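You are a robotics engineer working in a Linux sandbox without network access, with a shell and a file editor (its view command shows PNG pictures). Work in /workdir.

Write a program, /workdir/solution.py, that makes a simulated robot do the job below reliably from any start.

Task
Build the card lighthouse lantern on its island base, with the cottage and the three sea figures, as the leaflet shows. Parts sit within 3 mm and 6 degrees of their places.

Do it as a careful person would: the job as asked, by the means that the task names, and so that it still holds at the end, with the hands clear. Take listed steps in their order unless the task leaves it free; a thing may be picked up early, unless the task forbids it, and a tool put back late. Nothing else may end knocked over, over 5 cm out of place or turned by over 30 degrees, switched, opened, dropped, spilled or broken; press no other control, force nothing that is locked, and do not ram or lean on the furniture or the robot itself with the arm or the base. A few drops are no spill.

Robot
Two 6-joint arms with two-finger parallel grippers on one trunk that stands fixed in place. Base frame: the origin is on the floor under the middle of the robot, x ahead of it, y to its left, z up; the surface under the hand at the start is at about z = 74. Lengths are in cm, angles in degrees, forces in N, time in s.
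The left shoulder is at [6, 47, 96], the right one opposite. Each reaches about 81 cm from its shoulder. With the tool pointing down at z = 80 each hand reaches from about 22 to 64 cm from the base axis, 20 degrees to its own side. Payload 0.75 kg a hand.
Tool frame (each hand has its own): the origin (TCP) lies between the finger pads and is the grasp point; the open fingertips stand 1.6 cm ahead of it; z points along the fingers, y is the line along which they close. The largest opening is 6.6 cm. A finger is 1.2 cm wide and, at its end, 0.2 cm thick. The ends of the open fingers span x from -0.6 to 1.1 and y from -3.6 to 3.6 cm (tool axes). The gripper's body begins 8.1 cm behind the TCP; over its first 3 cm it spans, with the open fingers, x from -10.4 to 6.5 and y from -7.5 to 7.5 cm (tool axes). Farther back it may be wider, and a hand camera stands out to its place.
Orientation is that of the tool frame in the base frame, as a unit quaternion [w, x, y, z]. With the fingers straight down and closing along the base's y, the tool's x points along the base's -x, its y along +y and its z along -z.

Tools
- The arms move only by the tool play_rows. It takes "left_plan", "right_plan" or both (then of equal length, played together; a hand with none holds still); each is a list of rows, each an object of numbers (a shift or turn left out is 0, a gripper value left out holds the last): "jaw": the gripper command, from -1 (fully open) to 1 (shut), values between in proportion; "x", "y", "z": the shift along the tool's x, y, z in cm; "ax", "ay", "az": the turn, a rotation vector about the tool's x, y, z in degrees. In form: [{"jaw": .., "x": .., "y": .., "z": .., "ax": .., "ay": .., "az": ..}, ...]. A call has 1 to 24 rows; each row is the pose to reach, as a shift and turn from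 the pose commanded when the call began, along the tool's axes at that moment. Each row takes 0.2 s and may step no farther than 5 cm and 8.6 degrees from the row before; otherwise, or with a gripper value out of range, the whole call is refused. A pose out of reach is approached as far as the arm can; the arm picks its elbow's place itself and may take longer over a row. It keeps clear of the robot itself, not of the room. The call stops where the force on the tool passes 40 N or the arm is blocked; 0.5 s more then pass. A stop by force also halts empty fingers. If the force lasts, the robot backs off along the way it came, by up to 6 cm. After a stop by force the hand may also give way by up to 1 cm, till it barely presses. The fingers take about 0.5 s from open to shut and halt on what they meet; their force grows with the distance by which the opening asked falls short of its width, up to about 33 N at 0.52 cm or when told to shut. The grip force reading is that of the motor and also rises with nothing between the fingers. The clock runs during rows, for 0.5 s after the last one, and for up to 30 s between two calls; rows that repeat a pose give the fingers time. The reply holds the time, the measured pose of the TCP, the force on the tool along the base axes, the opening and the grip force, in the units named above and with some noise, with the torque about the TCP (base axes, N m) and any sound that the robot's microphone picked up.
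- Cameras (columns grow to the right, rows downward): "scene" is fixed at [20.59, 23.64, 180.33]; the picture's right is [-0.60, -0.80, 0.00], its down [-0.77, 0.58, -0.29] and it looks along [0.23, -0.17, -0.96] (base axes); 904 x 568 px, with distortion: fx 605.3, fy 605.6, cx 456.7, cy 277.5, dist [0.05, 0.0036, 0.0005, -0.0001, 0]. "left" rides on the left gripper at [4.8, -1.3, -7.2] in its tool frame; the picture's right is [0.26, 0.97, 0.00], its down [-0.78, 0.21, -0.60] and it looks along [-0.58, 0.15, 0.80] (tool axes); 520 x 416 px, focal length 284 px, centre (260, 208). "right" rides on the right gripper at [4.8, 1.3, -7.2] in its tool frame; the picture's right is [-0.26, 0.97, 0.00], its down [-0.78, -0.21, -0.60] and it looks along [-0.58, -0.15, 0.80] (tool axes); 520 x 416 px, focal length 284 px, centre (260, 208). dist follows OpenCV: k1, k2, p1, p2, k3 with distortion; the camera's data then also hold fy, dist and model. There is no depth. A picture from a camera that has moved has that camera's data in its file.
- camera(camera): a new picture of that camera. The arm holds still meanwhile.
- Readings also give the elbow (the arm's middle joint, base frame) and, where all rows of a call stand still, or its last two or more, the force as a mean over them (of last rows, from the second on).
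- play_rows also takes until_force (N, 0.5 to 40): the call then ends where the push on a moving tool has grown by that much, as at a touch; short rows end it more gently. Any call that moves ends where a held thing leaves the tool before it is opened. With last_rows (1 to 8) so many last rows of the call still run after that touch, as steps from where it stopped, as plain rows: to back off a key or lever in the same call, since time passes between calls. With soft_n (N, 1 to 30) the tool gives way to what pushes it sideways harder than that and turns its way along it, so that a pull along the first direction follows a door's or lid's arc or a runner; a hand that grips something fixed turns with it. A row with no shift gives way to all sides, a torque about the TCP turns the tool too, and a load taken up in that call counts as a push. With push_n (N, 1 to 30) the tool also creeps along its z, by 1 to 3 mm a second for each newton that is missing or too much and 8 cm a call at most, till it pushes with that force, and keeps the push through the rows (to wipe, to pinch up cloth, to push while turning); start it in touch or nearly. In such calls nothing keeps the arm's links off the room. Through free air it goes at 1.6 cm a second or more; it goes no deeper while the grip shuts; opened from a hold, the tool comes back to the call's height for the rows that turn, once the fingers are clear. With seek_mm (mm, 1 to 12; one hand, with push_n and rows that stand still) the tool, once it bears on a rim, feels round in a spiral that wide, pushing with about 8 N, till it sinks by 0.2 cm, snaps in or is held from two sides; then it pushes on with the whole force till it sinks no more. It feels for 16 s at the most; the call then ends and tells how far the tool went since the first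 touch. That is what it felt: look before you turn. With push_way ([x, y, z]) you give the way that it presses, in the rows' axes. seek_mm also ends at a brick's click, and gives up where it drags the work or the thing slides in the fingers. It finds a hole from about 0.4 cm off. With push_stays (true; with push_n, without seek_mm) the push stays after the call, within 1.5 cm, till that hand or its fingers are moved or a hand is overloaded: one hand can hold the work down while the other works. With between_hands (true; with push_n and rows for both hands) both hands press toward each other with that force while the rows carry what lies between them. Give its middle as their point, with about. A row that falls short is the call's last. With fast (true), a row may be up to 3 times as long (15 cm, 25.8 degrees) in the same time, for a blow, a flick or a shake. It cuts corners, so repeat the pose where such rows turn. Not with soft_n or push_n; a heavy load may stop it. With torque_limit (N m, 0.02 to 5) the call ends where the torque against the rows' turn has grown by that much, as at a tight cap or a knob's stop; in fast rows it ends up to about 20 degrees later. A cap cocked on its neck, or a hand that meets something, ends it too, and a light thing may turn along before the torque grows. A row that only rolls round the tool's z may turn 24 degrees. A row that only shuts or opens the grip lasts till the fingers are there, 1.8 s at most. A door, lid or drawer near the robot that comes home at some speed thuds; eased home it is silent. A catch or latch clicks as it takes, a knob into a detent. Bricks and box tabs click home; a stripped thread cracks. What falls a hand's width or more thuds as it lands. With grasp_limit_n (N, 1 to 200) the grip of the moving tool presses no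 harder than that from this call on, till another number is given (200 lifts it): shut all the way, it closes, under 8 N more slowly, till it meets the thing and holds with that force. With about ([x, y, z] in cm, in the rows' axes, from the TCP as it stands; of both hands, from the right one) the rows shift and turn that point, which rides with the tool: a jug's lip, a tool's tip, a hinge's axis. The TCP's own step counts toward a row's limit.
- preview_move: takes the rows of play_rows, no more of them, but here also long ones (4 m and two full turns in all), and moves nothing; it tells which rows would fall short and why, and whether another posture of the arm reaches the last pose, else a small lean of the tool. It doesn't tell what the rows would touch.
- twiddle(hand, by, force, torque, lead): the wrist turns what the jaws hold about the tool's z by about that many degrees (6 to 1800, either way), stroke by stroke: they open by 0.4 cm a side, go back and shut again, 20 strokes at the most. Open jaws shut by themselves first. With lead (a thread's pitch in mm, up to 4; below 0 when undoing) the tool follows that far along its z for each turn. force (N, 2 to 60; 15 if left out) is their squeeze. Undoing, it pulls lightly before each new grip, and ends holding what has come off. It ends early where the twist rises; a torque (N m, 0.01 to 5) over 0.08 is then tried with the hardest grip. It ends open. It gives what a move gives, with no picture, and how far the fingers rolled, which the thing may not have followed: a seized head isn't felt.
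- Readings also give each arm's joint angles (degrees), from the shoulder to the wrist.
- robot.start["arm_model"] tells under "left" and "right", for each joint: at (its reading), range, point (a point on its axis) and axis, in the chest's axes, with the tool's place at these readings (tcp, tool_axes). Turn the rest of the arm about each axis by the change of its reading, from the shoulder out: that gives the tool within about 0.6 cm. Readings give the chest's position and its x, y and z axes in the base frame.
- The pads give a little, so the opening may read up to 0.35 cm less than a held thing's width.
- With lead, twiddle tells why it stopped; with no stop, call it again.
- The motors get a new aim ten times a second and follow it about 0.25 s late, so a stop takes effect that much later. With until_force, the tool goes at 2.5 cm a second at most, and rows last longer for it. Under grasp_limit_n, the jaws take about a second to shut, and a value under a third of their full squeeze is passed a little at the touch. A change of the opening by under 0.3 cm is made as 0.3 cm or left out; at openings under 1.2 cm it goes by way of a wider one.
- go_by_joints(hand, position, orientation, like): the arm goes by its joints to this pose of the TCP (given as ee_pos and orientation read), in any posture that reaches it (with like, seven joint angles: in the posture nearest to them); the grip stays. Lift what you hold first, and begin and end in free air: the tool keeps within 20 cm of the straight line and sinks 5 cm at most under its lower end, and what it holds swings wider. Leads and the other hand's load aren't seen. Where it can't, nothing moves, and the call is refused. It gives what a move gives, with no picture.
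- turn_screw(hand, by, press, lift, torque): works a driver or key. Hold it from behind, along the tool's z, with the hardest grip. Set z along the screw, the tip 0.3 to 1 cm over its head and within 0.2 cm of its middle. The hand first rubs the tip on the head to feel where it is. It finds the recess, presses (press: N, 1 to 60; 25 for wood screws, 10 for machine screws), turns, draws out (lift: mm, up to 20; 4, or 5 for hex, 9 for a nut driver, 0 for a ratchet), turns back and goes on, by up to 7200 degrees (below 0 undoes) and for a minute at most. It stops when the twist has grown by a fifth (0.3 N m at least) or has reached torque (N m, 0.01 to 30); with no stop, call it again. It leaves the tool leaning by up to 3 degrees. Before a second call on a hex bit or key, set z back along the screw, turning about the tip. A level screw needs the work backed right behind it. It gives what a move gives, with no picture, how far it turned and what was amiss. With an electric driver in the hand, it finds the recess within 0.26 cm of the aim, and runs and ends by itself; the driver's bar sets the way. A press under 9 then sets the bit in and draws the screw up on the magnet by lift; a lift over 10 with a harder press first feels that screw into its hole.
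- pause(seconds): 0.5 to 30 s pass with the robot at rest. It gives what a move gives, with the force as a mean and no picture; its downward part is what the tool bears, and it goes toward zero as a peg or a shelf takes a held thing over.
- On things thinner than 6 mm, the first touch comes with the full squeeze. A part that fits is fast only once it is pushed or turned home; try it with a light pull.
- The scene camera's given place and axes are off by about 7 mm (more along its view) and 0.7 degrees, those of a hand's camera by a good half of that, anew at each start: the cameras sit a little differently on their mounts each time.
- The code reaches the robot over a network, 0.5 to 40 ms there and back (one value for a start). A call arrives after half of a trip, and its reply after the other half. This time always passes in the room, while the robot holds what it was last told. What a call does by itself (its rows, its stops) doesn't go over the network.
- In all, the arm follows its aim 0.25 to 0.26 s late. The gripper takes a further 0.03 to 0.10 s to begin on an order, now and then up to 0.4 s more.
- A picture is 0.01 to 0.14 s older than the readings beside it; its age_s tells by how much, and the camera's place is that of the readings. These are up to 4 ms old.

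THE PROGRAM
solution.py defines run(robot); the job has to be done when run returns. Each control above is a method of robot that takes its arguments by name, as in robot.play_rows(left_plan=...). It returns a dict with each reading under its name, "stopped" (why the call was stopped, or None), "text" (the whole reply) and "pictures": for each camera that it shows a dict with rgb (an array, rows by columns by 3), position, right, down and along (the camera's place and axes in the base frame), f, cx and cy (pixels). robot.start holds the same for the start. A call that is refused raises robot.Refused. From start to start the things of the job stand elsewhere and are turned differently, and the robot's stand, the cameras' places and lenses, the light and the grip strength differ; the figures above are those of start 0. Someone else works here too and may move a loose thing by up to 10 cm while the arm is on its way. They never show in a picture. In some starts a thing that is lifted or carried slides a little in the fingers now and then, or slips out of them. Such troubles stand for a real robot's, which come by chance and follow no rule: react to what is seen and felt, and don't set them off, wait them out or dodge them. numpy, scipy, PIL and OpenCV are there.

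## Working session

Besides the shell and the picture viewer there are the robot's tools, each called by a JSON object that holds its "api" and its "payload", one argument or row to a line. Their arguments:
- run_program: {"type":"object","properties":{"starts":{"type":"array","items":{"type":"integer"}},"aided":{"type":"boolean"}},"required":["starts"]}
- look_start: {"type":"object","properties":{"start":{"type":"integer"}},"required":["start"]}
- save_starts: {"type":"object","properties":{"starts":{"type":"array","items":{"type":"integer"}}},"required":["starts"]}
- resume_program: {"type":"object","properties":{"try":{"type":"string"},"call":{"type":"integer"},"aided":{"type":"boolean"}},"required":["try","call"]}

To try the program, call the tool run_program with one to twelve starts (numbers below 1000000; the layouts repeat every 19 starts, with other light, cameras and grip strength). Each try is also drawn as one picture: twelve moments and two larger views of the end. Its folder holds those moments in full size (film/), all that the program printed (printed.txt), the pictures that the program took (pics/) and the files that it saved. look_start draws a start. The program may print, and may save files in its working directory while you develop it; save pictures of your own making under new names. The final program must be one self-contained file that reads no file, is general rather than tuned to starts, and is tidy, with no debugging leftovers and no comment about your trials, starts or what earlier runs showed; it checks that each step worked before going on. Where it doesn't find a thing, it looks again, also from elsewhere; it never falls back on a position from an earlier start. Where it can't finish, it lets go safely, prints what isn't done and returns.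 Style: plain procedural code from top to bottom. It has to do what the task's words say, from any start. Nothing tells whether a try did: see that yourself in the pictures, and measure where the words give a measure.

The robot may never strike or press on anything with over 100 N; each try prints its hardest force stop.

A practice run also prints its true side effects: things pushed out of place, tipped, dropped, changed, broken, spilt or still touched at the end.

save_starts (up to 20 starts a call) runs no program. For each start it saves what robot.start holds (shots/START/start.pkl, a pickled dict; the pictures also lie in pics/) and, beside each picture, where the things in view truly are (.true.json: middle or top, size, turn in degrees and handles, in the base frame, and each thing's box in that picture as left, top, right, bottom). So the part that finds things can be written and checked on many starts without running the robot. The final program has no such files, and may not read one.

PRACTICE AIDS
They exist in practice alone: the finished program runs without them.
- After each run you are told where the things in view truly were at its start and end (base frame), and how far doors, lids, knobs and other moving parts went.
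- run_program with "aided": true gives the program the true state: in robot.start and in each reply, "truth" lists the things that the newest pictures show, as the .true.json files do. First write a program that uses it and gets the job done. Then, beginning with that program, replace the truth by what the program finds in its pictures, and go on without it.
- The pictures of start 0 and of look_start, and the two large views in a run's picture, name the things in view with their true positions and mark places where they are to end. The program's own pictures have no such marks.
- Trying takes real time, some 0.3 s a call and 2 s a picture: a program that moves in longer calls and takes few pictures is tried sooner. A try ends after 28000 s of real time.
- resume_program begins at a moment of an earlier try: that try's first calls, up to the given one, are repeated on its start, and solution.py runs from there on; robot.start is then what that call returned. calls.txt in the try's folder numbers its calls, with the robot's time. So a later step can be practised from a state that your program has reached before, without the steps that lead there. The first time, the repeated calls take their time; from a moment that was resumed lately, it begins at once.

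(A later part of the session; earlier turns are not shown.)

```bash
cd /workdir; cat dev/p1b_dims.py | cut -c1-260; cat dev/p2_vision.py
```

```text
TABLE, MAT = 74., 74.9
DECK = 1.56
ISLAND = (6.65, 12.05)
MAT_EDGES = (-20.47, 11.4, -32.92, 32.93)
CORNER = dict(i=0.03, o=.73, l=2.2, h=.73)
SPIGOT = (2.2, 6.22)
GABLE_SLOTS = ((2.38, -2.44), (2.38, -7.96))
FIGURE_SLOTS = dict(whale=(-4.615, 7.615), seahorse=(-4.615, 0.), boat=(-4.615, -7.615))
COAST = [(6.65, 10.12), (5.75, 10.77), (4.56, 10.84), (4.11, 11.24), (3.36, 11.58), (2.63, 11.63), (1.88, 11.36), (1.1, 10.8), (0.2, 10.78), (-0.46, 10.5), (-1.04, 9.82), (-1.42, 9.01), (-1.75, 7.35), (-1.81, 5.93), (-2.16, 4.77), (-2.45, 2.66), (-2.46, 1.22),
DRUMS = (3., 2.8, 2.6, 2.4, 2.2)
DRUM = dict(h=2.585, top=3.2, taper=.184, wall=.415, bevel=.15, drop=.14, rim=.36, s0=2.6, h0=.6)
SLOT = dict(w=.225, l=1.44, w2=.125, l2=1.34, d1=.05, d2=.15)
TAB = [(-1.6, 1), (-1.3, 1), (-1.3, .1), (-1.22, 0), (1.22, 0), (1.3, .1), (1.3, 1), (1.6, 1)]
GALLERY = dict(socket=1.65, foot=2.05, r=2.83, z1=.73, deck=.92, ring=1.665, ring2=1.52, well=1.275, zr=1.51, zr1=1.37, floor=.92, ri=2.586, ro=2.84, z2=1.8, top=1.97)
LIGHT = dict(r=1.2, h=1.95, b=.11, f0=.25, f1=.39, z1=2.26, f2=.25, z2=2.82, top=3.1)
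GLAZING = dict(inner=1.69, lower=1.69, low=.74, high=3.2, r=1.995, top=3.95)
DOME = dict(plug=1.64, b=.13, z0=.55, r=2.3, z1=1.38, neck=.31, z2=2.85, ball=.47, z3=3.41, cap=.32, top=3.77)
ROOF = dict(half=3.26, rise=2.55, tx=.09, tz=.13, ridge=2.82, chimney=.705, length=4.14, top=4.98)
GABLE = [(1.22, 0), (1.3, .1), (1.3, 1), (2.79, 1), (2.79, 5), (2.2, 5.46), (2.14, 5.35), (2.14, 2.97), (1.86, 2.97),
         (1.85, 5.4), (1.55, 5.96), (0, 7.17)]
WALL = [(2.52, 0), (2.62, .4), (2.62, 2), (2.89, 2), (2.89, .4), (3., 0), (3.61, 0), (3.61, 4)]
WHALE = [(3.02, 4.22), (-1.97, 4.6), (-2.61, 2.78), (-2.52, 2.07)]
SEAHORSE = [(1.34, 4.17), (.86, 5.85), (.36, 6.3), (-.4, 6.34), (-1.59, 5.26)]
BOAT = [(2.58, 2.57), (.35, 6.24), (.1, 6.34), (-.75, 6.07), (-2.28, 2.48)]
WHALE_PRINT = [(-2.5, 2.7), (-2.3, 2.1), (-1.7, 1.65), (-.7, 1.45), (.9, 1.57), (1.85, 2.05), (2.25, 2.8), (2.18, 3.4), (2.8, 4.1), (2.05, 3.88), (1.4, 4.12), (1.98, 3.4), (1.65, 2.8), (.95, 2.62), (.3, 2.9), (-.5, 3.55), (-1.3, 3.76), (-2.1, 3.45)]
SEAHORSE_PRINT = [(.5, 2.), (.65, 3.4), (.5, 4.4), (.85, 5.2), (.45, 6.05), (-.35, 6.15), (-1.35, 5.25), (-1.3, 5.05), (-.4, 5.4), (.05, 5.2), (-.55, 4.4), (-.68, 3.8), (-.4, 3.1), (.15, 2.4)]
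BOAT_PRINT = [(-2.15, 2.43), (-1.62, 1.55), (1.62, 1.55), (2.38, 2.43), (.18, 2.43), (.18, 6.1), (.02, 6.1), (.02, 2.43)]
HOLDER = dict(w=.857, l=1.9, long=4.2, h=.9)
LEAFLET = dict(x=13.6, y0=-21.3, y1=21.3, dx=12.4, z0=-.8, z1=26.5)
FINGER = [[-.122, .848, .012, .2, 1.54], [-2.102, 1.956, .551, 2.636, -4.]]
PALM = [(-2.2, 2.2, -7.6, 7.6, -10., -7.3), (-3.4, 3.4, -7.6, 7.6, -10.6, -9.6), (-10.4, -3., -2.3, 2.3, -13.8, -8.6),
        (2., 6.5, -2.5, 2.5, -9.4, -7.), (-3.6, 3., -3., 3., -23., -10.)]
KNUCKLE = dict(x=2.55, z=-5.82, r=.8, y0=.585, y1=2.8)
@@SPLIT@@

def slot_faces(T):
    loops = [level(oblong(-w, w, -h, h), z) for w, h, z in (
        (SLOT['w'], SLOT['l'], DECK + .009), (SLOT['w'], SLOT['l'], DECK - SLOT['d1']),
        (SLOT['w2'], SLOT['l2'], DECK - SLOT['d2']), (SLOT['w2'], SLOT['l2'], .1))]
    faces = flat(loops[0], 'hole') + flat(loops[3], 'slot')
    for k, paint in enumerate(('slot', 'tan', 'slot')):
        faces += band(loops[k], loops[k + 1], paint)
    return moved(faces, T)


def spigot_profile(radius, z, top):
    return [(radius, z, 'tan'), (radius, top - DRUM['drop'], 'tan'), (radius - DRUM['bevel'], top, 'tan'), (0, top, 'tan')]


def island_faces():
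    (a, b), c = ISLAND, CORNER
    faces = block(-a, a, -b, b, 0, DECK, 'side', 'sea')
    if len(COAST):
        coast = np.array(COAST)
        inward = unit(np.roll(coast, -1, 0) - np.roll(coast, 1, 0))[:, ::-1] * [-1, 1]
        beach = coast + .13 * inward
        beach[[0, -1], 0] = a
        faces += flat(level(coast, DECK + .003), 'foam') + flat(level(beach, DECK + .006), 'sand')
    faces += moved(lathe(spigot_profile(DRUM['s0'], DECK, DECK + DRUM['h0'])), pose((*SPIGOT, 0)))
    for spot in GABLE_SLOTS:
        faces += slot_faces(pose((*spot, 0), 90 * Z))
    for spot in FIGURE_SLOTS.values():
        faces += slot_faces(pose((*spot, 0)))
    for sx in (-1, 1):
        for sy in (-1, 1):
            corner = [(sx * (a + u), sy * (b + v)) for u, v in
                      ((c['i'], c['i']), (-c['l'], c['i']), (-c['l'], c['o']), (c['o'], c['o']), (c['o'], -c['l']), (c['i'], -c['l']))]
            faces += band(level(corner, 0), level(corner, c['h']), 'wood') + flat(level(corner, c['h']), 'wood')
    return faces


def drum_faces(radius, paint):
    top = radius - DRUM['taper']
    return lathe([(0, 2.2, ''), (radius - DRUM['rim'] - .15, 2.2, 'lining'), (radius - DRUM['rim'], 0, 'lining'), (radius, 0, 'lining'), (top, DRUM['h'], paint),
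                  (top - DRUM['wall'], DRUM['h'], paint)] + spigot_profile(top - DRUM['wall'], DRUM['h'], DRUM['top'])[1:])


def painted(profile, paint):
    return lathe([(r, z, paint) for r, z in profile])


def gallery_faces():
    g = GALLERY
    return painted([(0, .65), (g['socket'], .65), (g['socket'], 0), (g['foot'], 0), (g['r'], g['z1']), (g['r'], g['deck']), (g['ring'], g['deck']), (g['ring'], g['zr1']),
                    (g['ring2'], g['zr']), (g['well'], g['zr']), (g['well'], g['floor']), (0, g['floor'])], 'navy') + painted(
        [(g['ri'], g['z2']), (g['ro'], g['z2']), (g['ro'], g['top']), (g['ri'], g['top']), (g['ri'], g['z2'])], 'white')


def light_faces():
    g = LIGHT
    return painted([(0, 0), (g['r'] - g['b'], 0), (g['r'], g['b']), (g['r'], g['h']), (0, g['h'])], 'yellow') + painted(
        [(g['f0'], g['h'] + .005), (g['f1'], g['z1']), (g['f2'], g['z2']), (0, g['top'])], 'orange')


def glazing_faces():
    g = GLAZING
    return [f for i, z0, z1 in ((g['lower'], 0, g['low']), (g['inner'], g['high'], g['top']))
            for f in painted([(i, z0), (g['r'], z0), (g['r'], z1), (i, z1), (i, z0)], 'navy')]


def dome_faces():
    g = DOME
    return painted([(0, 0), (g['plug'] - g['b'], 0), (g['plug'], g['b']), (g['plug'], g['z0']), (g['r'], g['z0']), (g['r'], g['z1']), (g['neck'], g['z2']),
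                    (g['ball'], g['z3']), (g['cap'], g['top']), (0, g['top'])], 'red')


def roof_faces():
    w, c = ROOF['half'], ROOF['chimney']
    section = mirrored([(w, 0), (w + ROOF['tx'], ROOF['tz']), (0, ROOF['ridge'])]) + [(0, ROOF['rise'])]
    ends = [[(u, y, v) for u, v in section] for y in (-ROOF['length'], ROOF['length'])]
    eave = ROOF['ridge'] - c * (ROOF['ridge'] - ROOF['tz']) / (w + ROOF['tx']) + .005
    foot = [(-c, -c, eave), (0, -c, ROOF['ridge'] + .005), (c, -c, eave), (c, c, eave), (0, c, ROOF['ridge'] + .005), (-c, c, eave)]
    head = [(x, y, ROOF['top']) for x, y, _ in foot]
    return band(*ends, 'navy') + flat(ends[0], 'navy') + flat(ends[1], 'navy') + band(foot, head, 'red') + flat(head, 'red')


def window(u, v):
    return [(oblong(u - .54, u + .54, v - .56, v + .56), 'frame')] + [
        (oblong(u + a - .21, u + a + .21, v + b - .22, v + b + .22), 'pane') for a in (-.245, .245) for b in (-.255, .255)]


def finger_faces(side):
    tip, root = [level(oblong(x0, x1, side * y0, side * y1), z) for x0, x1, y0, y1, z in FINGER]
    return flat(tip, 'finger') + band(tip, root, 'finger')


def knuckle_faces(side):
    k = KNUCKLE
    bow = [(k['x'] + k['r'] * np.cos(a), k['z'] + k['r'] * np.sin(a)) for a in np.radians(np.arange(-90, 91, 30))]
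    section = [(-2.12, -4.), (-3.1, -7.3), (1.7, -7.3)] + bow + [(1.9, -4.)]
    ends = [[(x, side * y, z) for x, z in section] for y in (k['y0'], k['y1'])]
    return band(*ends, 'finger') + flat(ends[0], 'finger') + flat(ends[1], 'finger')


def leaflet_faces():
    x0, x1, y0, y1 = LEAFLET['x'], LEAFLET['x'] + LEAFLET['dx'], LEAFLET['y0'], LEAFLET['y1']
    z0, z1 = LEAFLET['z0'], LEAFLET['z1']
    return flat([(x0, y0, z0), (x0, y1, z0), (x1, y1, z1), (x1, y0, z1)], 'paper')


FACES = dict(
    table=lambda: flat(level(oblong(24, 110, -70, 90), TABLE), 'table'),
    mat=lambda: block(*MAT_EDGES, TABLE - MAT, 0, 'wood', 'mat'),
    island=island_faces,
    leaflet=leaflet_faces,
    drum1=lambda: drum_faces(DRUMS[0], 'red'),
    drum2=lambda: drum_faces(DRUMS[1], 'white'),
    drum3=lambda: drum_faces(DRUMS[2], 'red'),
    drum4=lambda: drum_faces(DRUMS[3], 'white'),
    drum5=lambda: drum_faces(DRUMS[4], 'red'),
    gallery=gallery_faces,
    light=light_faces,
    glazing=glazing_faces,
    dome=dome_faces,
    roof=roof_faces,
    gable=lambda: card(mirrored(GABLE), 'gable', 'gable', window(0, 3.96)),
    wall=lambda: card(mirrored(WALL), 'wall', 'wall', window(-1.65, 2.11) + window(1.65, 2.11) + [(oblong(-.61, .61, .01, 2.65), 'brick')]),
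    whale=lambda: card(TAB + WHALE, 'pale', 'lining', [(WHALE_PRINT, 'whale')]),
    seahorse=lambda: card(TAB + SEAHORSE, 'ochre', 'lining', [(SEAHORSE_PRINT, 'amber')]),
    boat=lambda: card(TAB + BOAT, 'sail', 'lining', [(BOAT_PRINT, 'brick')]),
    holder=lambda: block(-HOLDER['w'], HOLDER['w'], -HOLDER['l'], HOLDER['l'], 0, HOLDER['h'], 'wood'),
    long_holder=lambda: block(-HOLDER['w'], HOLDER['w'], -HOLDER['long'], HOLDER['long'], 0, HOLDER['h'], 'wood'),
    palm=lambda: [face for box in PALM for face in block(*box, 'finger')],
    finger_a=lambda: finger_faces(1),
    finger_b=lambda: finger_faces(-1),
    knuckle_a=lambda: knuckle_faces(1),
    knuckle_b=lambda: knuckle_faces(-1))
SHAPES = {name: mesh(make(), dict(table=2., mat=.4, leaflet=.4).get(name, .1)) for name, make in FACES.items()}
# ---------------------------------------------------------------- fitting shapes to pictures

OPPONENT = np.array([[1, -1, 0], [.5, .5, -1], [.2, .2, .2]], np.float32).T
PROFILE = np.arange(-3.75, 4, .5)
WINDOW = np.exp(-.5 * (PROFILE / 2.4) ** 2) / np.exp(-.5 * (PROFILE / 2.4) ** 2).sum()
SCATTER = np.random.default_rng(0).standard_normal((1200, 6))


def body(shape, T, name=None):
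    return dict(shape=shape, pose=T, name=name)


def view_of(picture):
    """A picture as an ideal pinhole view, with the camera's pose as it is read."""
    image = picture['rgb']
    centre = np.array([picture['cx'], picture['cy']]) - .5
    f = picture['f']
    if 'dist' in picture:
        given = np.array([[f, 0, centre[0]], [0, picture['fy'], centre[1]], [0, 0, 1]])
        ideal = np.array([[f, 0, centre[0]], [0, f, centre[1]], [0, 0, 1]])
        image = cv2.undistort(image, given, np.array(picture['dist'], float), None, ideal)
    T = pose(picture['position'])
    T[:3, :3] = Rotation.from_matrix(np.array([picture[k] for k in ('right', 'down', 'along')]).T).as_matrix()
    return dict(image=image.astype(np.float32), f=f, centre=centre, pose=T, gain=np.ones(3, np.float32))


def project(view, points):
    """Pixels and depths of points."""
    P = apply(inv(view['pose']), points)
    return P[..., :2] / np.maximum(P[..., 2:], .05) * view['f'] + view['centre'], P[..., 2]


def rays_at(view, pixels):
    slopes = (pixels - view['centre']) / view['f']
    return np.concatenate([slopes, np.ones_like(slopes[..., :1])], -1) @ view['pose'][:3, :3].T


def in_frame(view, pixels, margin):
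    return ((pixels > margin) & (pixels < np.array(view['image'].shape[1::-1]) - 1 - margin)).all(-1)


def sample(image, pixels):
    grid = pixels.reshape(-1, pixels.shape[-2], 2).astype(np.float32)
    found = cv2.remap(image, grid, None, cv2.INTER_LINEAR, borderMode=cv2.BORDER_REPLICATE)
    return found.reshape(pixels.shape[:-1] + image.shape[2:])


def cast(view, pixels, bodies):
    """What the bodies would show at these pixels: depth, colour, paint and the body's number."""
    rays = rays_at(view, pixels).reshape(-1, 3)
    near, shade = np.full(len(rays), 1e-3), np.ones(len(rays), np.float32)
    paint, owner = np.zeros(len(rays), int), np.full(len(rays), -1)
    for k, b in enumerate(bodies):
        shape, R = b['shape'], b['pose'][:3, :3]
        eye, local = (view['pose'][:3, 3] - b['pose'][:3, 3]) @ R, rays @ R
        to = shape['centre'] - eye
        close = np.flatnonzero(unit(local) @ to >= np.sqrt(to @ to - shape['radius'] ** 2)
                               if norm(to) > shape['radius'] else near)
        if not len(close):
            continue
        V = shape['tris'] - eye
        dual = np.cross(V[:, [1, 2, 0]], V[:, [2, 0, 1]])
        dual = (dual / ((dual[:, 0] * V[:, 0]).sum(1) + 1e-12)[:, None, None]).astype(np.float32)
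        u, v, w = (local[close].astype(np.float32) @ dual[:, i].T for i in range(3))
        hits = (u + v + w) * (np.minimum(np.minimum(u, v), w) >= 0)
        holes = shape['paint'] == PAINT_NAMES.index('hole')
        if holes.any():
            skin = np.ptp(shape['tris'][:, :, 2], axis=1) + abs(shape['tris'][:, 0, 2] - DECK) < .02
            hits[np.ix_(hits[:, holes].any(1), skin)] = 0
        face = hits.argmax(1)
        hit = hits[np.arange(len(face)), face]
        nearer = hit > near[close]
        close, face = close[nearer], face[nearer]
        upward = shape['normals'] @ R[2] * -np.sign((shape['normals'] * V[:, 0]).sum(1))
        near[close], paint[close], owner[close] = hit[nearer], shape['paint'][face], k
        shade[close] = np.maximum(.64 + .36 * upward[face], .45)
    colour = np.minimum(COLOURS[paint] * shade[:, None] * view['gain'], 250)
    size = pixels.shape[:-1]
    return (1 / near).reshape(size), colour.reshape(size + (3,)), paint.reshape(size), owner.reshape(size)


def expose(view, bodies):
    """Take the picture's brightness and colour cast from the large known surfaces in it."""
    height, width = view['image'].shape[:2]
    pixels = np.stack(np.meshgrid(np.arange(6, width, 12.), np.arange(6, height, 12.)), -1)
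    view['gain'] = np.ones(3, np.float32)
    _, colour, paint, _ = cast(view, pixels, bodies)
    seen = sample(cv2.blur(view['image'], (5, 5)), pixels)
    ratio = np.log((seen + 4) / (colour + 4))
    known = np.isin(paint, [PAINT_NAMES.index(p) for p in ('table', 'mat', 'sea', 'sand', 'tan', 'red', 'white')])
    known &= (np.ptp(ratio, axis=-1) < .35) & (ratio.mean(-1) > -.8) & (seen.max(-1) < 252)
    if known.sum() > 12:
        view['gain'] = np.exp(np.median(ratio[known], axis=0)).astype(np.float32)


def outline(view, movers, others, cell, span):
    """Points on the movers' visible edges, with the colours expected across each of them."""
    eye, points, tangents = view['pose'][:3, 3], [], []
    for b in movers:
        shape = b['shape']
        E = shape['edges'] - apply(inv(b['pose']), eye)
        plane = np.cross(E[:, 0], E[:, 1])
        shown = (shape['sharp'] | ((plane * E[:, 2]).sum(1) * (plane * E[:, 3]).sum(1) > 0))[shape['edge_of']]
        points.append(apply(b['pose'], shape['points'][shown]))
        tangents.append(unit(E[:, 1] - E[:, 0])[shape['edge_of'][shown]] @ b['pose'][:3, :3].T)
    points, tangents = np.vstack(points), np.vstack(tangents)
    pixels, depth = project(view, points)
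    along = project(view, points + .01 * tangents)[0] - pixels
    normals = unit(along)[:, ::-1] * [1, -1]
    keep = np.flatnonzero(in_frame(view, pixels, 4) & (depth > 1.5) & (norm(along, axis=1) * depth > .002 * view['f']))
    slant = np.round(np.arctan2(normals[keep, 1], normals[keep, 0]) * 4 / np.pi) % 4
    lane = np.round((pixels[keep] * normals[keep] * np.sign(normals[keep] @ [1, .41])[:, None]).sum(1) / 1.5) % 3
    cells = np.c_[pixels[keep] // cell, slant, lane] @ [1, 1e3, 1e6, 1e7]
    keep = keep[np.unique(cells, return_index=True)[1]]
    bodies = movers + others
    reach, colour, _, _ = cast(view, pixels[keep, None] + normals[keep, None] * [[-.25], [.25]], bodies)
    keep = keep[(reach.max(1) > depth[keep] - .06) & (norm(colour[:, 0] - colour[:, 1], axis=1) > 12)]
    keep = keep[np.linspace(0, len(keep) - 1, min(len(keep), 450)).astype(int)]
    reach, colour, _, owner = cast(view, pixels[keep, None] + normals[keep, None] * span[:, None], bodies)
    free = ~((owner >= len(movers)) & (reach < depth[keep, None] - .5)).any(1)
    keep = keep[free]
    return points[keep], pixels[keep], normals[keep], colour[free]


def flow(view, points, pivot):
    """How the points' pixels move with a small shift and turn about the pivot (points x 2 x 6)."""
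    P = apply(inv(view['pose']), points)
    D = view['pose'][:3, :3].T
    lens = (D[None, :2] - P[:, :2, None] / P[:, 2:, None] * D[None, 2:]) * view['f'] / P[:, 2:, None]
    return np.concatenate([lens, np.radians(np.cross((points - pivot)[:, None], lens))], 2)


def tint(colours):
    """Colour coordinates that shading changes little."""
    return np.log(colours + 12) @ (OPPONENT * np.float32([1, 1, .5]))


def search(view, movers, others, pivot, mean, spread):
    """Try many motions of the movers, drawn from a Gaussian, for the colours on both sides of their edges."""
    points, pixels, normals, colour = outline(view, movers, others, 6, np.array([-2., 2.]))
    wanted = tint(colour)
    useful = np.flatnonzero(norm(wanted[:, 0] - wanted[:, 1], axis=1) > .1)
    if len(useful) < 8:
        return mean
    useful = useful[np.linspace(0, len(useful) - 1, min(len(useful), 160)).astype(int)]
    points, normals, wanted = points[useful], normals[useful], wanted[useful]
    J = np.einsum('ni,nij->nj', normals, flow(view, points, pivot))
    seen = tint(cv2.GaussianBlur(view['image'], (0, 0), 1))
    start, prior, best = mean, inv(spread), mean
    for _ in range(5):
        width = np.clip(.5 * np.sqrt(np.median(((J @ spread) * J).sum(1))), 2, 6)
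        tries = np.vstack([best, mean + SCATTER @ np.linalg.cholesky(spread).T])
        turns = Rotation.from_rotvec(np.radians(tries[:, 3:])).as_matrix()
        at = project(view, (points - pivot) @ turns.transpose(0, 2, 1) + pivot + tries[:, None, :3])[0]
        left, right = sample(seen, at - width * normals), sample(seen, at + width * normals)
        miss = [((side - wanted[:, i]) ** 2).sum(-1) for i, side in enumerate((left, right))]
        jump = wanted[:, 1] - wanted[:, 0]
        contrast = np.clip(((right - left) * jump).sum(-1) / (jump ** 2).sum(-1), 0, 1)
        score = (contrast * (np.exp(-miss[0] / .05) + np.exp(-miss[1] / .05))).mean(1) / 2
        score -= .002 * (((tries - start) @ prior) * (tries - start)).sum(1)
        elite = tries[np.argsort(-score)[:25]]
        best, mean, spread = elite[0], elite[:12].mean(0), .8 * np.cov(elite.T) + .08 * spread
    return best


def match(view, pixels, normals, colour, reach):
    """How well the picture agrees with the expected colours, for shifts across each edge."""
    shifts = np.arange(-reach, reach + .1, .5)
    across = np.arange(PROFILE[0] - reach, PROFILE[-1] + reach + .1, .5)
    line = pixels[:, None] + normals[:, None] * across[:, None]
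    sideways = normals[:, None, ::-1] * [1, -1]
    seen = sum(sample(view['image'], line + k * sideways) for k in (-1.2, 0, 1.2)) / 3
    seen = sliding_window_view(seen, len(PROFILE), axis=1).swapaxes(2, 3)
    wanted = gaussian_filter1d(colour, 1.7, axis=1, mode='nearest')[:, None]
    (seen_mean, seen), (wanted_mean, wanted) = [
        (WINDOW @ c, (c - (WINDOW @ c)[:, :, None]) @ OPPONENT / ((WINDOW @ c).mean(-1) + 15)[..., None, None])
        for c in (seen, wanted)]
    seen_size, wanted_size = np.sqrt((seen ** 2).sum(-1) @ WINDOW), np.sqrt((wanted ** 2).sum(-1) @ WINDOW)
    likeness = np.maximum((seen * wanted).sum(-1) @ WINDOW / (seen_size * wanted_size + 1e-6), 0)
    strength = np.minimum(seen_size / (wanted_size + 1e-6), 1.6 * wanted_size / (seen_size + 1e-6))
    same = np.exp(-((tint(seen_mean) - tint(wanted_mean)) ** 2).sum(-1) / .08)
    grade = likeness ** 3 * np.minimum(1.5 * strength, 1) * same
    return shifts, likeness ** 3 * seen_size, grade, np.minimum(wanted_size[:, 0] / .12, 1)


def edge_offsets(view, movers, others, reach, cell):
    """For points on the movers' edges: how far off the edge lies in the picture, and how sure that is."""
    points, pixels, normals, colour = outline(view, movers, others, cell, PROFILE)
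    if len(points) < 4:
        return points[:0], normals[:0], np.zeros(0), np.zeros(0), np.zeros(0)
    shifts, height, grade, worth = match(view, pixels, normals, colour, reach)
    peak = (height[:, 1:-1] >= height[:, :-2]) & (height[:, 1:-1] > height[:, 2:])
    rated = peak * grade[:, 1:-1]
    k, rows = (rated * np.exp(-.5 * (shifts[1:-1] / reach) ** 2)).argmax(1), np.arange(len(points))
    a, b, c = height[rows, k], height[rows, k + 1], height[rows, k + 2]
    offsets = shifts[k + 1] + .25 * np.clip((c - a) / (2 * b - a - c + 1e-9), -1, 1)
    return points, normals, offsets, rated[rows, k], worth


def fit(view, movers, others, pivot, spread, coarse=True):
    """The rigid motion of the movers that fits them to the picture, given its expected covariance.

    Returns the motion as a pose and as shift and turn about the pivot, its covariance, the share of
    the expected edges that was found, and their number.
    """
    def shifted(step):
        M = pose(pivot + step[:3], step[3:]) @ pose(-pivot)
        return M, [dict(b, pose=M @ b['pose']) for b in movers]

    step, prior = np.zeros(6), inv(spread)
    if coarse:
        step = search(view, movers, others, pivot, step, spread)
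    information, share, count = prior, 0., 0
    cell = np.clip(movers[0]['shape']['radius'] * view['f'] / max(norm(pivot - view['pose'][:3, 3]), 1) / 12, 2.5, 6)
    for reach, slack in ((7, 3), (4, 1.5), (2.5, .8), (2, .7))[0 if coarse else 1:]:
        points, normals, offsets, grade, worth = edge_offsets(view, shifted(step)[1], others, reach, cell)
        if len(points) < 4:
            break
        J = np.einsum('ni,nij->nj', normals, flow(view, points, pivot + step[:3]))
        change = np.zeros(6)
        for scale in np.geomspace(reach, slack, 6):
            weight = grade * worth / (1 + ((offsets - J @ change) / scale) ** 2) ** 2
            information = J.T @ (J * weight[:, None]) + prior
            change = np.linalg.solve(information, J.T @ (weight * offsets) - prior @ step)
        step = np.r_[step[:3] + change[:3], turn_of(pose(turn=change[3:]) @ pose(turn=step[3:]))]
        found = (grade > .3) & (abs(offsets - J @ change) < 1.2)
        share, count = worth @ found / (worth.sum() + 1e-9), int(found.sum())
    return dict(motion=shifted(step)[0], step=step, spread=inv(information), share=share, count=count)


def spread_of(shift, turn):
    return np.diag(np.r_[np.broadcast_to(shift, 3), np.broadcast_to(turn, 3)] ** 2.)
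```

```bash
cd /workdir; cat dev/p3_arm.py dev/p4_belief.py
```

```text
# ---------------------------------------------------------------- the arms

LINKS = ((0, 0, 0), (0, 0, 0), (5.95, 0, 30), (0, 0, 30), (0, 0, 0), (0, 0, 0))
AXES = (Z, Y, Y, Z, Y, Z)
WRIST = 19.98
LOWEST = np.array([-120, -60, 27, -150, 12, -170])
HIGHEST = np.array([120, 68, 165, 150, 122, 170])
SAG = np.array([0, -1.6, -.45, 0, 0, 0])
FRICTION = np.array([.14, 1.22, .36, .12, .12, .12])
LEAST = np.array([.35, .6, .7, .7, .7, .7])
WIDEST = 6.6

hands, things, world = {}, {}, {}


def give_up(reason):
    raise RuntimeError(reason)


def other(hand):
    return hands['left' if hand['side'] == 'right' else 'right']


def chain(hand, q):
    """The tool's pose at these joint angles, and how it moves with each of them."""
    T, joints = pose(hand['shoulder']), []
    for link, axis, turn in zip(LINKS, AXES, q):
        T = T @ pose(link, turn * axis)
        joints.append((T[:3, :3] @ axis, T[:3, 3]))
    T = T @ pose(WRIST * Z)
    axes, points = np.array(joints).swapaxes(0, 1)
    return T, np.c_[np.radians(np.cross(axes, T[:3, 3] - points)), axes].T


def posture(hand, T):
    """The joint angles, elbow up, for a pose of the tool."""
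    wrist = T[:3, 3] - WRIST * T[:3, 2] - hand['shoulder']
    span, upper, fore = norm(wrist), norm(LINKS[2]), norm(LINKS[3])
    first, second = (np.degrees(np.arccos(min(1, (a * a + span * span - b * b) / (2 * a * span))))
                     for a, b in ((upper, fore), (fore, upper)))
    slope = heading((wrist[2], norm(wrist[:2])))
    lift = slope - first - heading(LINKS[2][::-2])
    R = (pose(turn=heading(wrist) * Z) @ pose(turn=(slope + second) * Y))[:3, :3].T @ T[:3, :3]
    return np.array([heading(wrist), lift, slope + second - lift, heading(R[:, 2]),
                     heading((R[2, 2], norm(R[:2, 2]))), heading((-R[2, 0], R[2, 1]))])


def strain(q):
    """How awkward a posture is; infinite where it can't be taken."""
    room = np.minimum(q - LOWEST, HIGHEST - q)
    if room.min() < 0:
        return np.inf
    return (np.maximum(1 - room / [30, 12, 25, 60, 25, 25], 0) ** 2).sum() + (q[3] / 150) ** 2


def misreading(hand, q):
    """How the tool's true pose departs from its reading with each of the arm's unknown errors."""
    T, J = chain(hand, q)
    return np.c_[J, np.r_[T[:3, :3], np.zeros((3, 3))], np.eye(6, 3), np.eye(6)]


def true_tool(hand, q):
    return nudged(chain(hand, q)[0], misreading(hand, q) @ hand['error'])


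def posture_for(hand, T):
    """The joint readings at which the tool truly has this pose."""
    q = posture(hand, T)
    for _ in range(2):
        q = posture(hand, nudged(T, -misreading(hand, q) @ hand['error']))
    return q


def refresh():
    """Bring the tools, and what they hold, in line with the readings and the errors known so far."""
    for hand in hands.values():
        hand['tool'] = true_tool(hand, hand['q'])
        if hand['load']:
            things[hand['load']]['pose'] = hand['tool'] @ hand['grip']


def take_readings(reply):
    """The joint angles as read, improved by the finer reading of the tool's pose."""
    for side, hand in hands.items():
        mirror = -np.sign(hand['shoulder'][1])
        q = np.delete(reply[side + '_joint angles'], 2) * [mirror, 1, 1, mirror, 1, mirror]
        w, *vector = reply[side + '_orientation']
        T = pose(reply[side + '_ee_pos'], np.degrees(Rotation.from_quat([*vector, w]).as_rotvec()))
        reached, J = chain(hand, q)
        q += J.T @ np.linalg.solve(J @ J.T + spread_of(.25, 1.6), gap(T, reached))
        hand.update(q=q, opening=reply[side + '_opening'])
    refresh()


def align(hand, q):
    """Go to a posture by the joints, so that the commanded pose, from which rows count, is known again."""
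    hand.update(command=q + hand['sag'], aligned=True)
    hand['sent'] = chain(hand, hand['command'])[0]
    take_readings(world['robot'].go_by_joints(
        hand=hand['side'], position=hand['sent'][:3, 3].tolist(),
        orientation=np.roll(Rotation.from_matrix(hand['sent'][:3, :3]).as_quat(), 1).tolist()))


def play(hand, commands, **options):
    """Send joint commands as rows."""
    while len(commands):
        rows = []
        for command in commands[:24]:
            step = inv(hand['sent']) @ chain(hand, command)[0]
            rows.append(dict(zip(('x', 'y', 'z', 'ax', 'ay', 'az', 'jaw'),
                                 map(float, (*step[:3, 3], *turn_of(step), hand['jaw'])))))
        reply = world['robot'].play_rows(**{hand['side'] + '_plan': rows}, **options)
        take_readings(reply)
        hand['command'], commands = commands[len(rows) - 1], commands[24:]
        if reply['stopped']:
            hand.update(command=hand['q'].copy(), aligned=False)
        hand['sent'] = chain(hand, hand['command'])[0]
        if reply['stopped']:
            note('STOPPED', hand['side'], reply['text'])  #DBG
            give_up(f"the {hand['side']} hand was stopped: {reply['stopped']}")


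def between(hand, start, end, shift, turn):
    """Postures on the way from one to another, at most so far apart."""
    J = [chain(hand, start + (end - start) * share)[1] @ (end - start) for share in (0, .5, 1)]
    count = int(max(max(norm(j[:3]) / shift, norm(j[3:]) / turn) for j in J)) + 1
    return list(np.linspace(start, end, count + 1)[1:])


def drive(hand, path, pace=3.5):
    """Go through postures. Each joint's command leads it by the friction that it has to overcome."""
    commands, before, way = [hand['command']], hand['q'], np.zeros(6)
    for q in path:
        for point in between(hand, before, q, pace, 2.2 * pace):
            way = np.where(abs(q - before) > .15, np.sign(q - before), way)
            commands += between(hand, commands[-1], point + hand['sag'] + way * FRICTION, 4.5, 7.9)
        before = q
    play(hand, commands[1:])


def line(hand, T, shift, spacing):
    """The postures along a straight shift of the tool from a pose."""
    shares = np.linspace(0, 1, int(norm(shift) / spacing) + 2)
    return np.array([posture_for(hand, pose(share * shift) @ T) for share in shares])


def astray(hand, T, focus):
    """The way, along its own axes, that a frame on the tool has yet to go until the tool is at pose T."""
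    return (inv(hand['tool'] @ focus) @ T @ focus)[:3, 3]


def steer(hand, T, focus, tolerance, way=Z):
    """Bring the tool to a pose, within a tolerance along the axes of a frame on it. Returns whether it got there.

    Friction makes small corrections jump.  So all joints back off, and come in slowly again with
    a share of the last miss added to their commands.
    """
    goal, back = line(hand, T, 1.5 * way, 3)
    side = np.sign(back - goal + .3 * LEAST)
    back = goal + side * np.maximum(abs(back - goal), LEAST)
    for gain in (.7, .5, .4, .3, .3, .3, .3, .3):
        rise = between(hand, hand['command'], back + hand['sag'] + np.sign(back - hand['q']) * FRICTION, 1.5, 3)
        approach = goal + np.outer(np.linspace(1, 0, 8) ** 1.3, back - goal) + hand['sag'] - side * FRICTION
        play(hand, rise + between(hand, rise[-1], approach[0], 4, 7) + list(approach[1:]))
        hand['sag'] = np.clip(hand['sag'] + gain * (goal - hand['q']), SAG - 2, SAG + 2)
        note('   steer', astray(hand, T, focus), goal - hand['q'])  #DBG
        if norm(astray(hand, T, focus) / tolerance) < 1:
            return True
    return False


def push_on(hand, shift, pace=.2):
    """Carry on in a straight line from where the tool was steered to."""
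    path = line(hand, hand['tool'], shift, pace)
    play(hand, list(hand['command'] + path[1:] - path[0]))


def draw_back(hand, shift):
    """Leave a tight place in a straight line."""
    path = line(hand, hand['tool'], shift, .4)
    moving = np.sign(path[-1] - path[0]) * (abs(path[-1] - path[0]) > LEAST)
    commands = np.where(moving, path + hand['sag'] + moving * FRICTION, hand['command'] + path - path[0])
    play(hand, between(hand, hand['command'], commands[0], 3, 6) + list(commands[1:]))


def set_jaws(hand, opening, force=200):
    hand['jaw'] = float(np.clip(1 - 2 * opening / WIDEST, -1, 1))
    play(hand, [hand['command']] * (7 if opening == 0 else 3), grasp_limit_n=force)


# ---------------------------------------------------------------- what is where

CARDS = ('gable', 'wall', 'whale', 'seahorse', 'boat')
ROUND = ('drum1', 'drum2', 'drum3', 'drum4', 'drum5', 'gallery', 'light', 'glazing', 'dome')
STEPS = ('gable a', 'gable b', 'wall a', 'wall b', 'roof') + ROUND + CARDS[2:]
ARM_DOUBT = np.repeat([1.3, .15, .3, .07, .25], [6, 3, 3, 3, 3])
ROWS = {name: slice(36 + 6 * k, 42 + 6 * k) for k, name in enumerate(('island',) + STEPS)}
ROWS.update(left=slice(0, 18), right=slice(18, 36))


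def kind_of(name):
    return name.split()[0]


def middle(name):
    return apply(things[name]['pose'], things[name]['shape']['centre'])


def believe(name, T, shift, turn):
    """Start afresh with a thing at this pose, uncertain by so much along its own axes."""
    things.setdefault(name, dict(shape=SHAPES[kind_of(name)], name=name))['pose'] = T
    world['spread'][ROWS[name]] = world['spread'][:, ROWS[name]] = 0
    doubt(name, shift, turn)


def doubt(name, shift, turn):
    world['spread'][ROWS[name], ROWS[name]] += spread_of(shift, turn)


def ground(points):
    """The height of the table, the mat, the island or the leaning leaflet at these points."""
    if 'island' not in things:
        return np.full(np.shape(points)[:-1], MAT)
    x, y, _ = np.moveaxis(apply(inv(things['island']['pose']), points), -1, 0)
    height = np.where((MAT_EDGES[0] < x) & (x < MAT_EDGES[1]) & (MAT_EDGES[2] < y) & (y < MAT_EDGES[3]), MAT, TABLE)
    height = height + DECK * ((abs(x) < ISLAND[0]) & (abs(y) < ISLAND[1]))
    slope = np.clip((x - LEAFLET['x']) / LEAFLET['dx'], 0, 1) * (LEAFLET['z1'] - LEAFLET['z0'])
    return height + slope * ((LEAFLET['y0'] < y) & (y < LEAFLET['y1']))


def gripper(T, opening):
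    return [body(SHAPES[part + side], T @ pose(sign * opening / 2 * Y))
            for part in ('finger_', 'knuckle_') for side, sign in (('a', 1), ('b', -1))]


def holder_of(kind):
    return 'long_holder' if kind == 'wall' else 'holder'


def holders():
    """The card holders as (kind, pose, the card that stands in it)."""
    return [(holder_of(kind_of(name)), thing['pose'], name) for name, thing in things.items() if thing.get('racked')
            ] + world['empty holders']


def furniture():
    bodies = [body(SHAPES['table'], pose())] + [body(SHAPES[kind], T, name) for kind, T, name in holders()]
    if 'island' in things:
        T = things['island']['pose']
        bodies += [body(SHAPES['mat'], T, 'island'), body(SHAPES['leaflet'], T)]
    return bodies


def scenery(hand, tool=None):
    """All that this hand's camera may show."""
    far = other(hand)
    return (list(things.values()) + furniture() + gripper(hand['tool'] if tool is None else tool, hand['opening'])
            + gripper(far['tool'], far['opening']) + [body(SHAPES['palm'], far['tool'])])


def find_mount(hand, view):
    """Correct the camera's place on the hand by the outline of the fingers."""
    grey = dict(view, image=np.repeat(view['image'].max(-1, keepdims=True), 3, -1), pose=hand['mount'])
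    fingers = gripper(pose(), hand['opening'])
    found = fit(grey, fingers[:2], fingers[2:], hand['mount'][:3, 3], hand['mount_spread'])
    if found['share'] > .6:
        hand['mount'] = inv(found['motion']) @ hand['mount']
        hand['mount_spread'] = found['spread'] + spread_of(.01, .02)
    note('mount', hand['side'], found['share'], found['step'])  #DBG


def snap(hand):
    """Take a picture. The arm's errors change with its posture, so they are less sure than at the last one."""
    view = view_of(world['robot'].camera(camera=hand['side'])['pictures'][hand['side']])
    if hand['opening'] > 6.4 and hand['mount_spread'][0, 0] > .02 ** 2:
        find_mount(hand, view)
    for arm in hands.values():
        kept = np.r_[np.ones(12), np.full(6, np.exp(-norm(arm['q'] - arm['seen_at']) / 60))]
        rows = ROWS[arm['side']]
        arm['error'] *= kept
        arm['seen_at'] = arm['q']
        world['spread'][rows] *= kept[:, None]
        world['spread'][:, rows] *= kept
        world['spread'][rows, rows] += np.diag((1 - kept ** 2) * ARM_DOUBT ** 2 + np.repeat([0, .012, .04], [12, 3, 3]) ** 2)
    refresh()
    view.update(pose=hand['tool'] @ hand['mount'], hand=hand)
    expose(view, scenery(hand))
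    keep(view)  #DBG
    return view


def about(origin, pivot):
    """Turns a small motion about an origin into the same motion about a pivot."""
    H = np.eye(6)
    H[:3, 3:] = np.radians(np.cross(np.eye(3), pivot - origin)).T
    return H


def influence(name, hand, pivot):
    """How each unknown moves a thing, about the pivot, against the camera of a hand."""
    H = np.zeros((6, len(world['spread'])))
    T = things[name]['pose']
    H[:, ROWS[name]] = about(T[:3, 3], pivot) @ np.kron(np.eye(2), T[:3, :3])
    for arm in hands.values():
        share = (arm['load'] == name) - (arm is hand)
        H[:, ROWS[arm['side']]] = share * about(arm['tool'][:3, 3], pivot) @ misreading(arm, arm['q'])
    return H


def correct(change):
    for hand in hands.values():
        hand['error'] += change[ROWS[hand['side']]]
        if hand['load']:
            hand['grip'] = hand['grip'] @ pose(*np.split(change[ROWS[hand['load']]], 2))
    for name, thing in things.items():
        thing['pose'] = thing['pose'] @ pose(*np.split(change[ROWS[name]], 2))
    refresh()


def learn(H, information, pull, bias):
    """A step of the Kalman filter over all things and both arms, with the measurement in information form."""
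    gain = world['spread'] @ H.T @ inv(np.eye(6) + information @ (bias + H @ world['spread'] @ H.T))
    world['spread'] -= gain @ information @ H @ world['spread']
    world['spread'] = (world['spread'] + world['spread'].T) / 2
    correct(gain @ pull)


def pin(name, T, shift, turn):
    """Learn that a thing rests at this pose, give or take so much along its own axes."""
    offset, information = inv(things[name]['pose']) @ T, inv(spread_of(shift, turn))
    learn(np.eye(len(world['spread']))[ROWS[name]], information,
          information @ np.r_[offset[:3, 3], turn_of(offset)], np.zeros((6, 6)))


def sight(view, name, enough=.5):
    """Fit a thing to the picture, and learn from it about the thing and the arms.

    Returns whether it is there, or None if the picture can't show it.
    """
    hand, pivot = view['hand'], middle(name)
    view['pose'] = hand['tool'] @ hand['mount']
    bodies = scenery(hand)
    movers, others = [b for b in bodies if b['name'] == name], [b for b in bodies if b['name'] != name]
    if len(outline(view, movers, others, 4, PROFILE[::5])[0]) < 14:
        return None
    H = influence(name, hand, pivot)
    expected = H @ world['spread'] @ H.T
    spread = 2.5 * expected + spread_of(.04, .2)
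    ray = pivot - view['pose'][:3, 3]
    blur = np.sqrt(np.trace(spread[:3, :3]) + np.trace(spread[3:, 3:]) * np.radians(things[name]['shape']['radius'] / 2) ** 2)
    found = fit(view, movers, others, pivot, spread, blur * view['f'] / norm(ray) > 4)
    note('  sight', hand['side'], name, found['share'], found['count'], found['step'], 'sd', np.sqrt(np.diag(expected)))  #DBG
    if found['share'] < enough or found['count'] < 12:
        return False
    information = inv(found['spread'])
    bias = spread_of(.012, .08 if name == 'island' else .3)
    bias[:3, :3] += np.outer(ray, ray) * (.001 if name == 'island' else .004) ** 2
    learn(H, information - inv(spread), information @ found['step'], bias)
    view['pose'] = hand['tool'] @ hand['mount']
    return True


def look(hand):
    """A picture, with the camera's pose corrected by the island where that shows."""
    view = snap(hand)
    if 'island' in things:
        sight(view, 'island')
    return view


# ---------------------------------------------------------------- searching

MARKS = dict(sea=('island',), navy=('gallery', 'glazing', 'roof'), red=('drum1', 'drum3', 'drum5', 'dome'),
             gable=('gable',), whale=('whale',), amber=('seahorse',), wall=('wall', 'boat'), white=('drum2', 'drum4'),
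             yellow=('light',))
PLAIN = ('table', 'mat', 'tan', 'finger', 'sand')


def patches(view, paint):
    """Places on the bench, the boldest first, where a paint shows that no known thing accounts for."""
    grid = np.stack(np.meshgrid(np.arange(20, 86, .25), np.arange(-58, 62, .25), [MAT + 1.8]), -1)[:, :, 0]
    pixels, depth = project(view, grid)
    near = in_frame(view, pixels, 2) & (depth > 3) & (norm(grid - view['pose'][:3, 3], axis=-1) < 52)
    seen = tint(sample(cv2.GaussianBlur(view['image'], (0, 0), .8), pixels)[near] / view['gain'])
    miss = norm(seen[:, None] - tint(COLOURS[[PAINT_NAMES.index(p) for p in (paint,) + PLAIN]] * .8), axis=-1)
    near[near] = (miss.argmin(1) == 0) & (miss[:, 0] < .12 + .25 * norm(tint(np.float32(PAINT[paint]))[:2]))
    around = np.array([[0, 0], [3, 0], [-3, 0], [0, 3], [0, -3]])
    shown = cast(view, pixels[near][:, None] + around, scenery(view['hand']))[2]
    near[near] = np.isin(shown, [PAINT_NAMES.index(p) for p in ('table', 'mat', 'wood')]).all(1)
    density = cv2.GaussianBlur(near.astype(np.float32), (0, 0), 16 if paint == 'sea' else 4.5)
    places = []
    while density.max() > .1 and len(places) < 6:
        places.append(grid.reshape(-1, 3)[density.argmax()])
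        density[norm(grid - places[-1], axis=-1) < (12 if paint == 'sea' else 4)] = 0
    return places


def attitudes(kind, tumbled):
    """The ways in which a kind of thing may rest: its turn, and how unsure that is."""
    if kind == 'island':
        return [(pose(turn=yaw * Z), (.7, .7, 12)) for yaw in (0, 30, -30)]
    if kind in CARDS:
        return [(pose(turn=turn_of(things['island']['pose'])), (1, 1.5, 5))]
    if kind == 'roof':
        return [(pose(turn=yaw * Z), (4, 4, 12)) for yaw in range(0, 180, 30)]
    if not tumbled:
        return [(pose(), (9, 9, .5))]
    return [(pose(turn=yaw * Z) @ pose(turn=tilt * Y), (12, 12, 16))
            for tilt, count in ((28, 4), (90, 8), (180, 1)) for yaw in np.arange(count) * 360 / count]


def identify(view, kinds, place, tumbled):
    """The kind of thing, and the pose, that account best for a patch of paint."""
    bodies, best = scenery(view['hand']), (0, None, None)
    for kind in kinds:
        shape = SHAPES[kind]
        for T, turn in attitudes(kind, tumbled):
            floor = MAT if kind == 'island' else ground(place)
            height = shape['centre'][2] * T[2, 2] - apply(T, shape['points'])[:, 2].min()
            ray = place - view['pose'][:3, 3]
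            pivot = place + ray * (floor + height - place[2]) / ray[2]
            T = pose(pivot - apply(T, shape['centre'])) @ T
            reach = 3 if kind == 'island' else 1.1
            for spread in (spread_of((reach, reach, .3), turn), spread_of((.3, .3, .25), np.divide(turn, 2))):
                movers = [body(shape, T)] + [body(SHAPES[holder_of(kind)], T)] * (kind in CARDS)
                found = fit(view, movers, bodies, apply(T, shape['centre']), spread)
                T = found['motion'] @ T
                if found['share'] < .25:
                    break
            score = found['share'] * found['count'] / (found['count'] + 10)
            best = max(best, (score, kind, T), key=lambda entry: entry[0])
    note('  identify', place, kinds, tumbled, *best[:2])  #DBG
    return best


def missing():
    return [name for name in ('island',) + STEPS if name not in things]


def overlaps(kind, T, name):
    """Whether a thing of this kind at pose T would stand in a known one."""
    theirs = apply(things[name]['pose'], things[name]['shape']['points'][::7])
    return norm(theirs[:, :2] - apply(T, SHAPES[kind]['centre'])[:2], axis=1).min() < (2.5 if kind in CARDS else 1)


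def discover(view, tumbled=False):
    """Search a picture for the things that are still missing."""
    for paint, kinds in MARKS.items():
        if not any(kind_of(name) in kinds for name in missing()) or (paint != 'sea' and 'island' in missing()):
            continue
        for place in patches(view, paint):
            explained = cast(view, project(view, place[None])[0], list(things.values()))[3][0] >= 0
            if explained or (kinds[0] in CARDS and ground(place) != MAT and place[1] > 0):
                continue
            score, kind, T = identify(view, kinds, place, tumbled and kinds[0] in ROUND)
            if score < .55 or any(overlaps(kind, T, name) for name in things if name != 'island'):
                continue
            names = [name for name in ('island',) + STEPS if kind_of(name) == kind]
            name = min(names, key=lambda n: things[n]['score'] if n in things else 0)
            if name in things and things[name]['score'] > score - .05:
                continue
            if name == 'island':
                believe(name, pose((*T[:2, 3], MAT), heading(T[:, 0]) * Z), (.7, .7, .01), (.03, .03, 2))
            else:
                believe(name, T, *(((.3, .3, .05), (.5, 1, 2)) if kind in CARDS else (.35, 4)))
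            things[name].update(score=score, racked=kind in CARDS)
            sight(view, name)
            if name == 'island':
                expose(view, scenery(view['hand']))
                break
```

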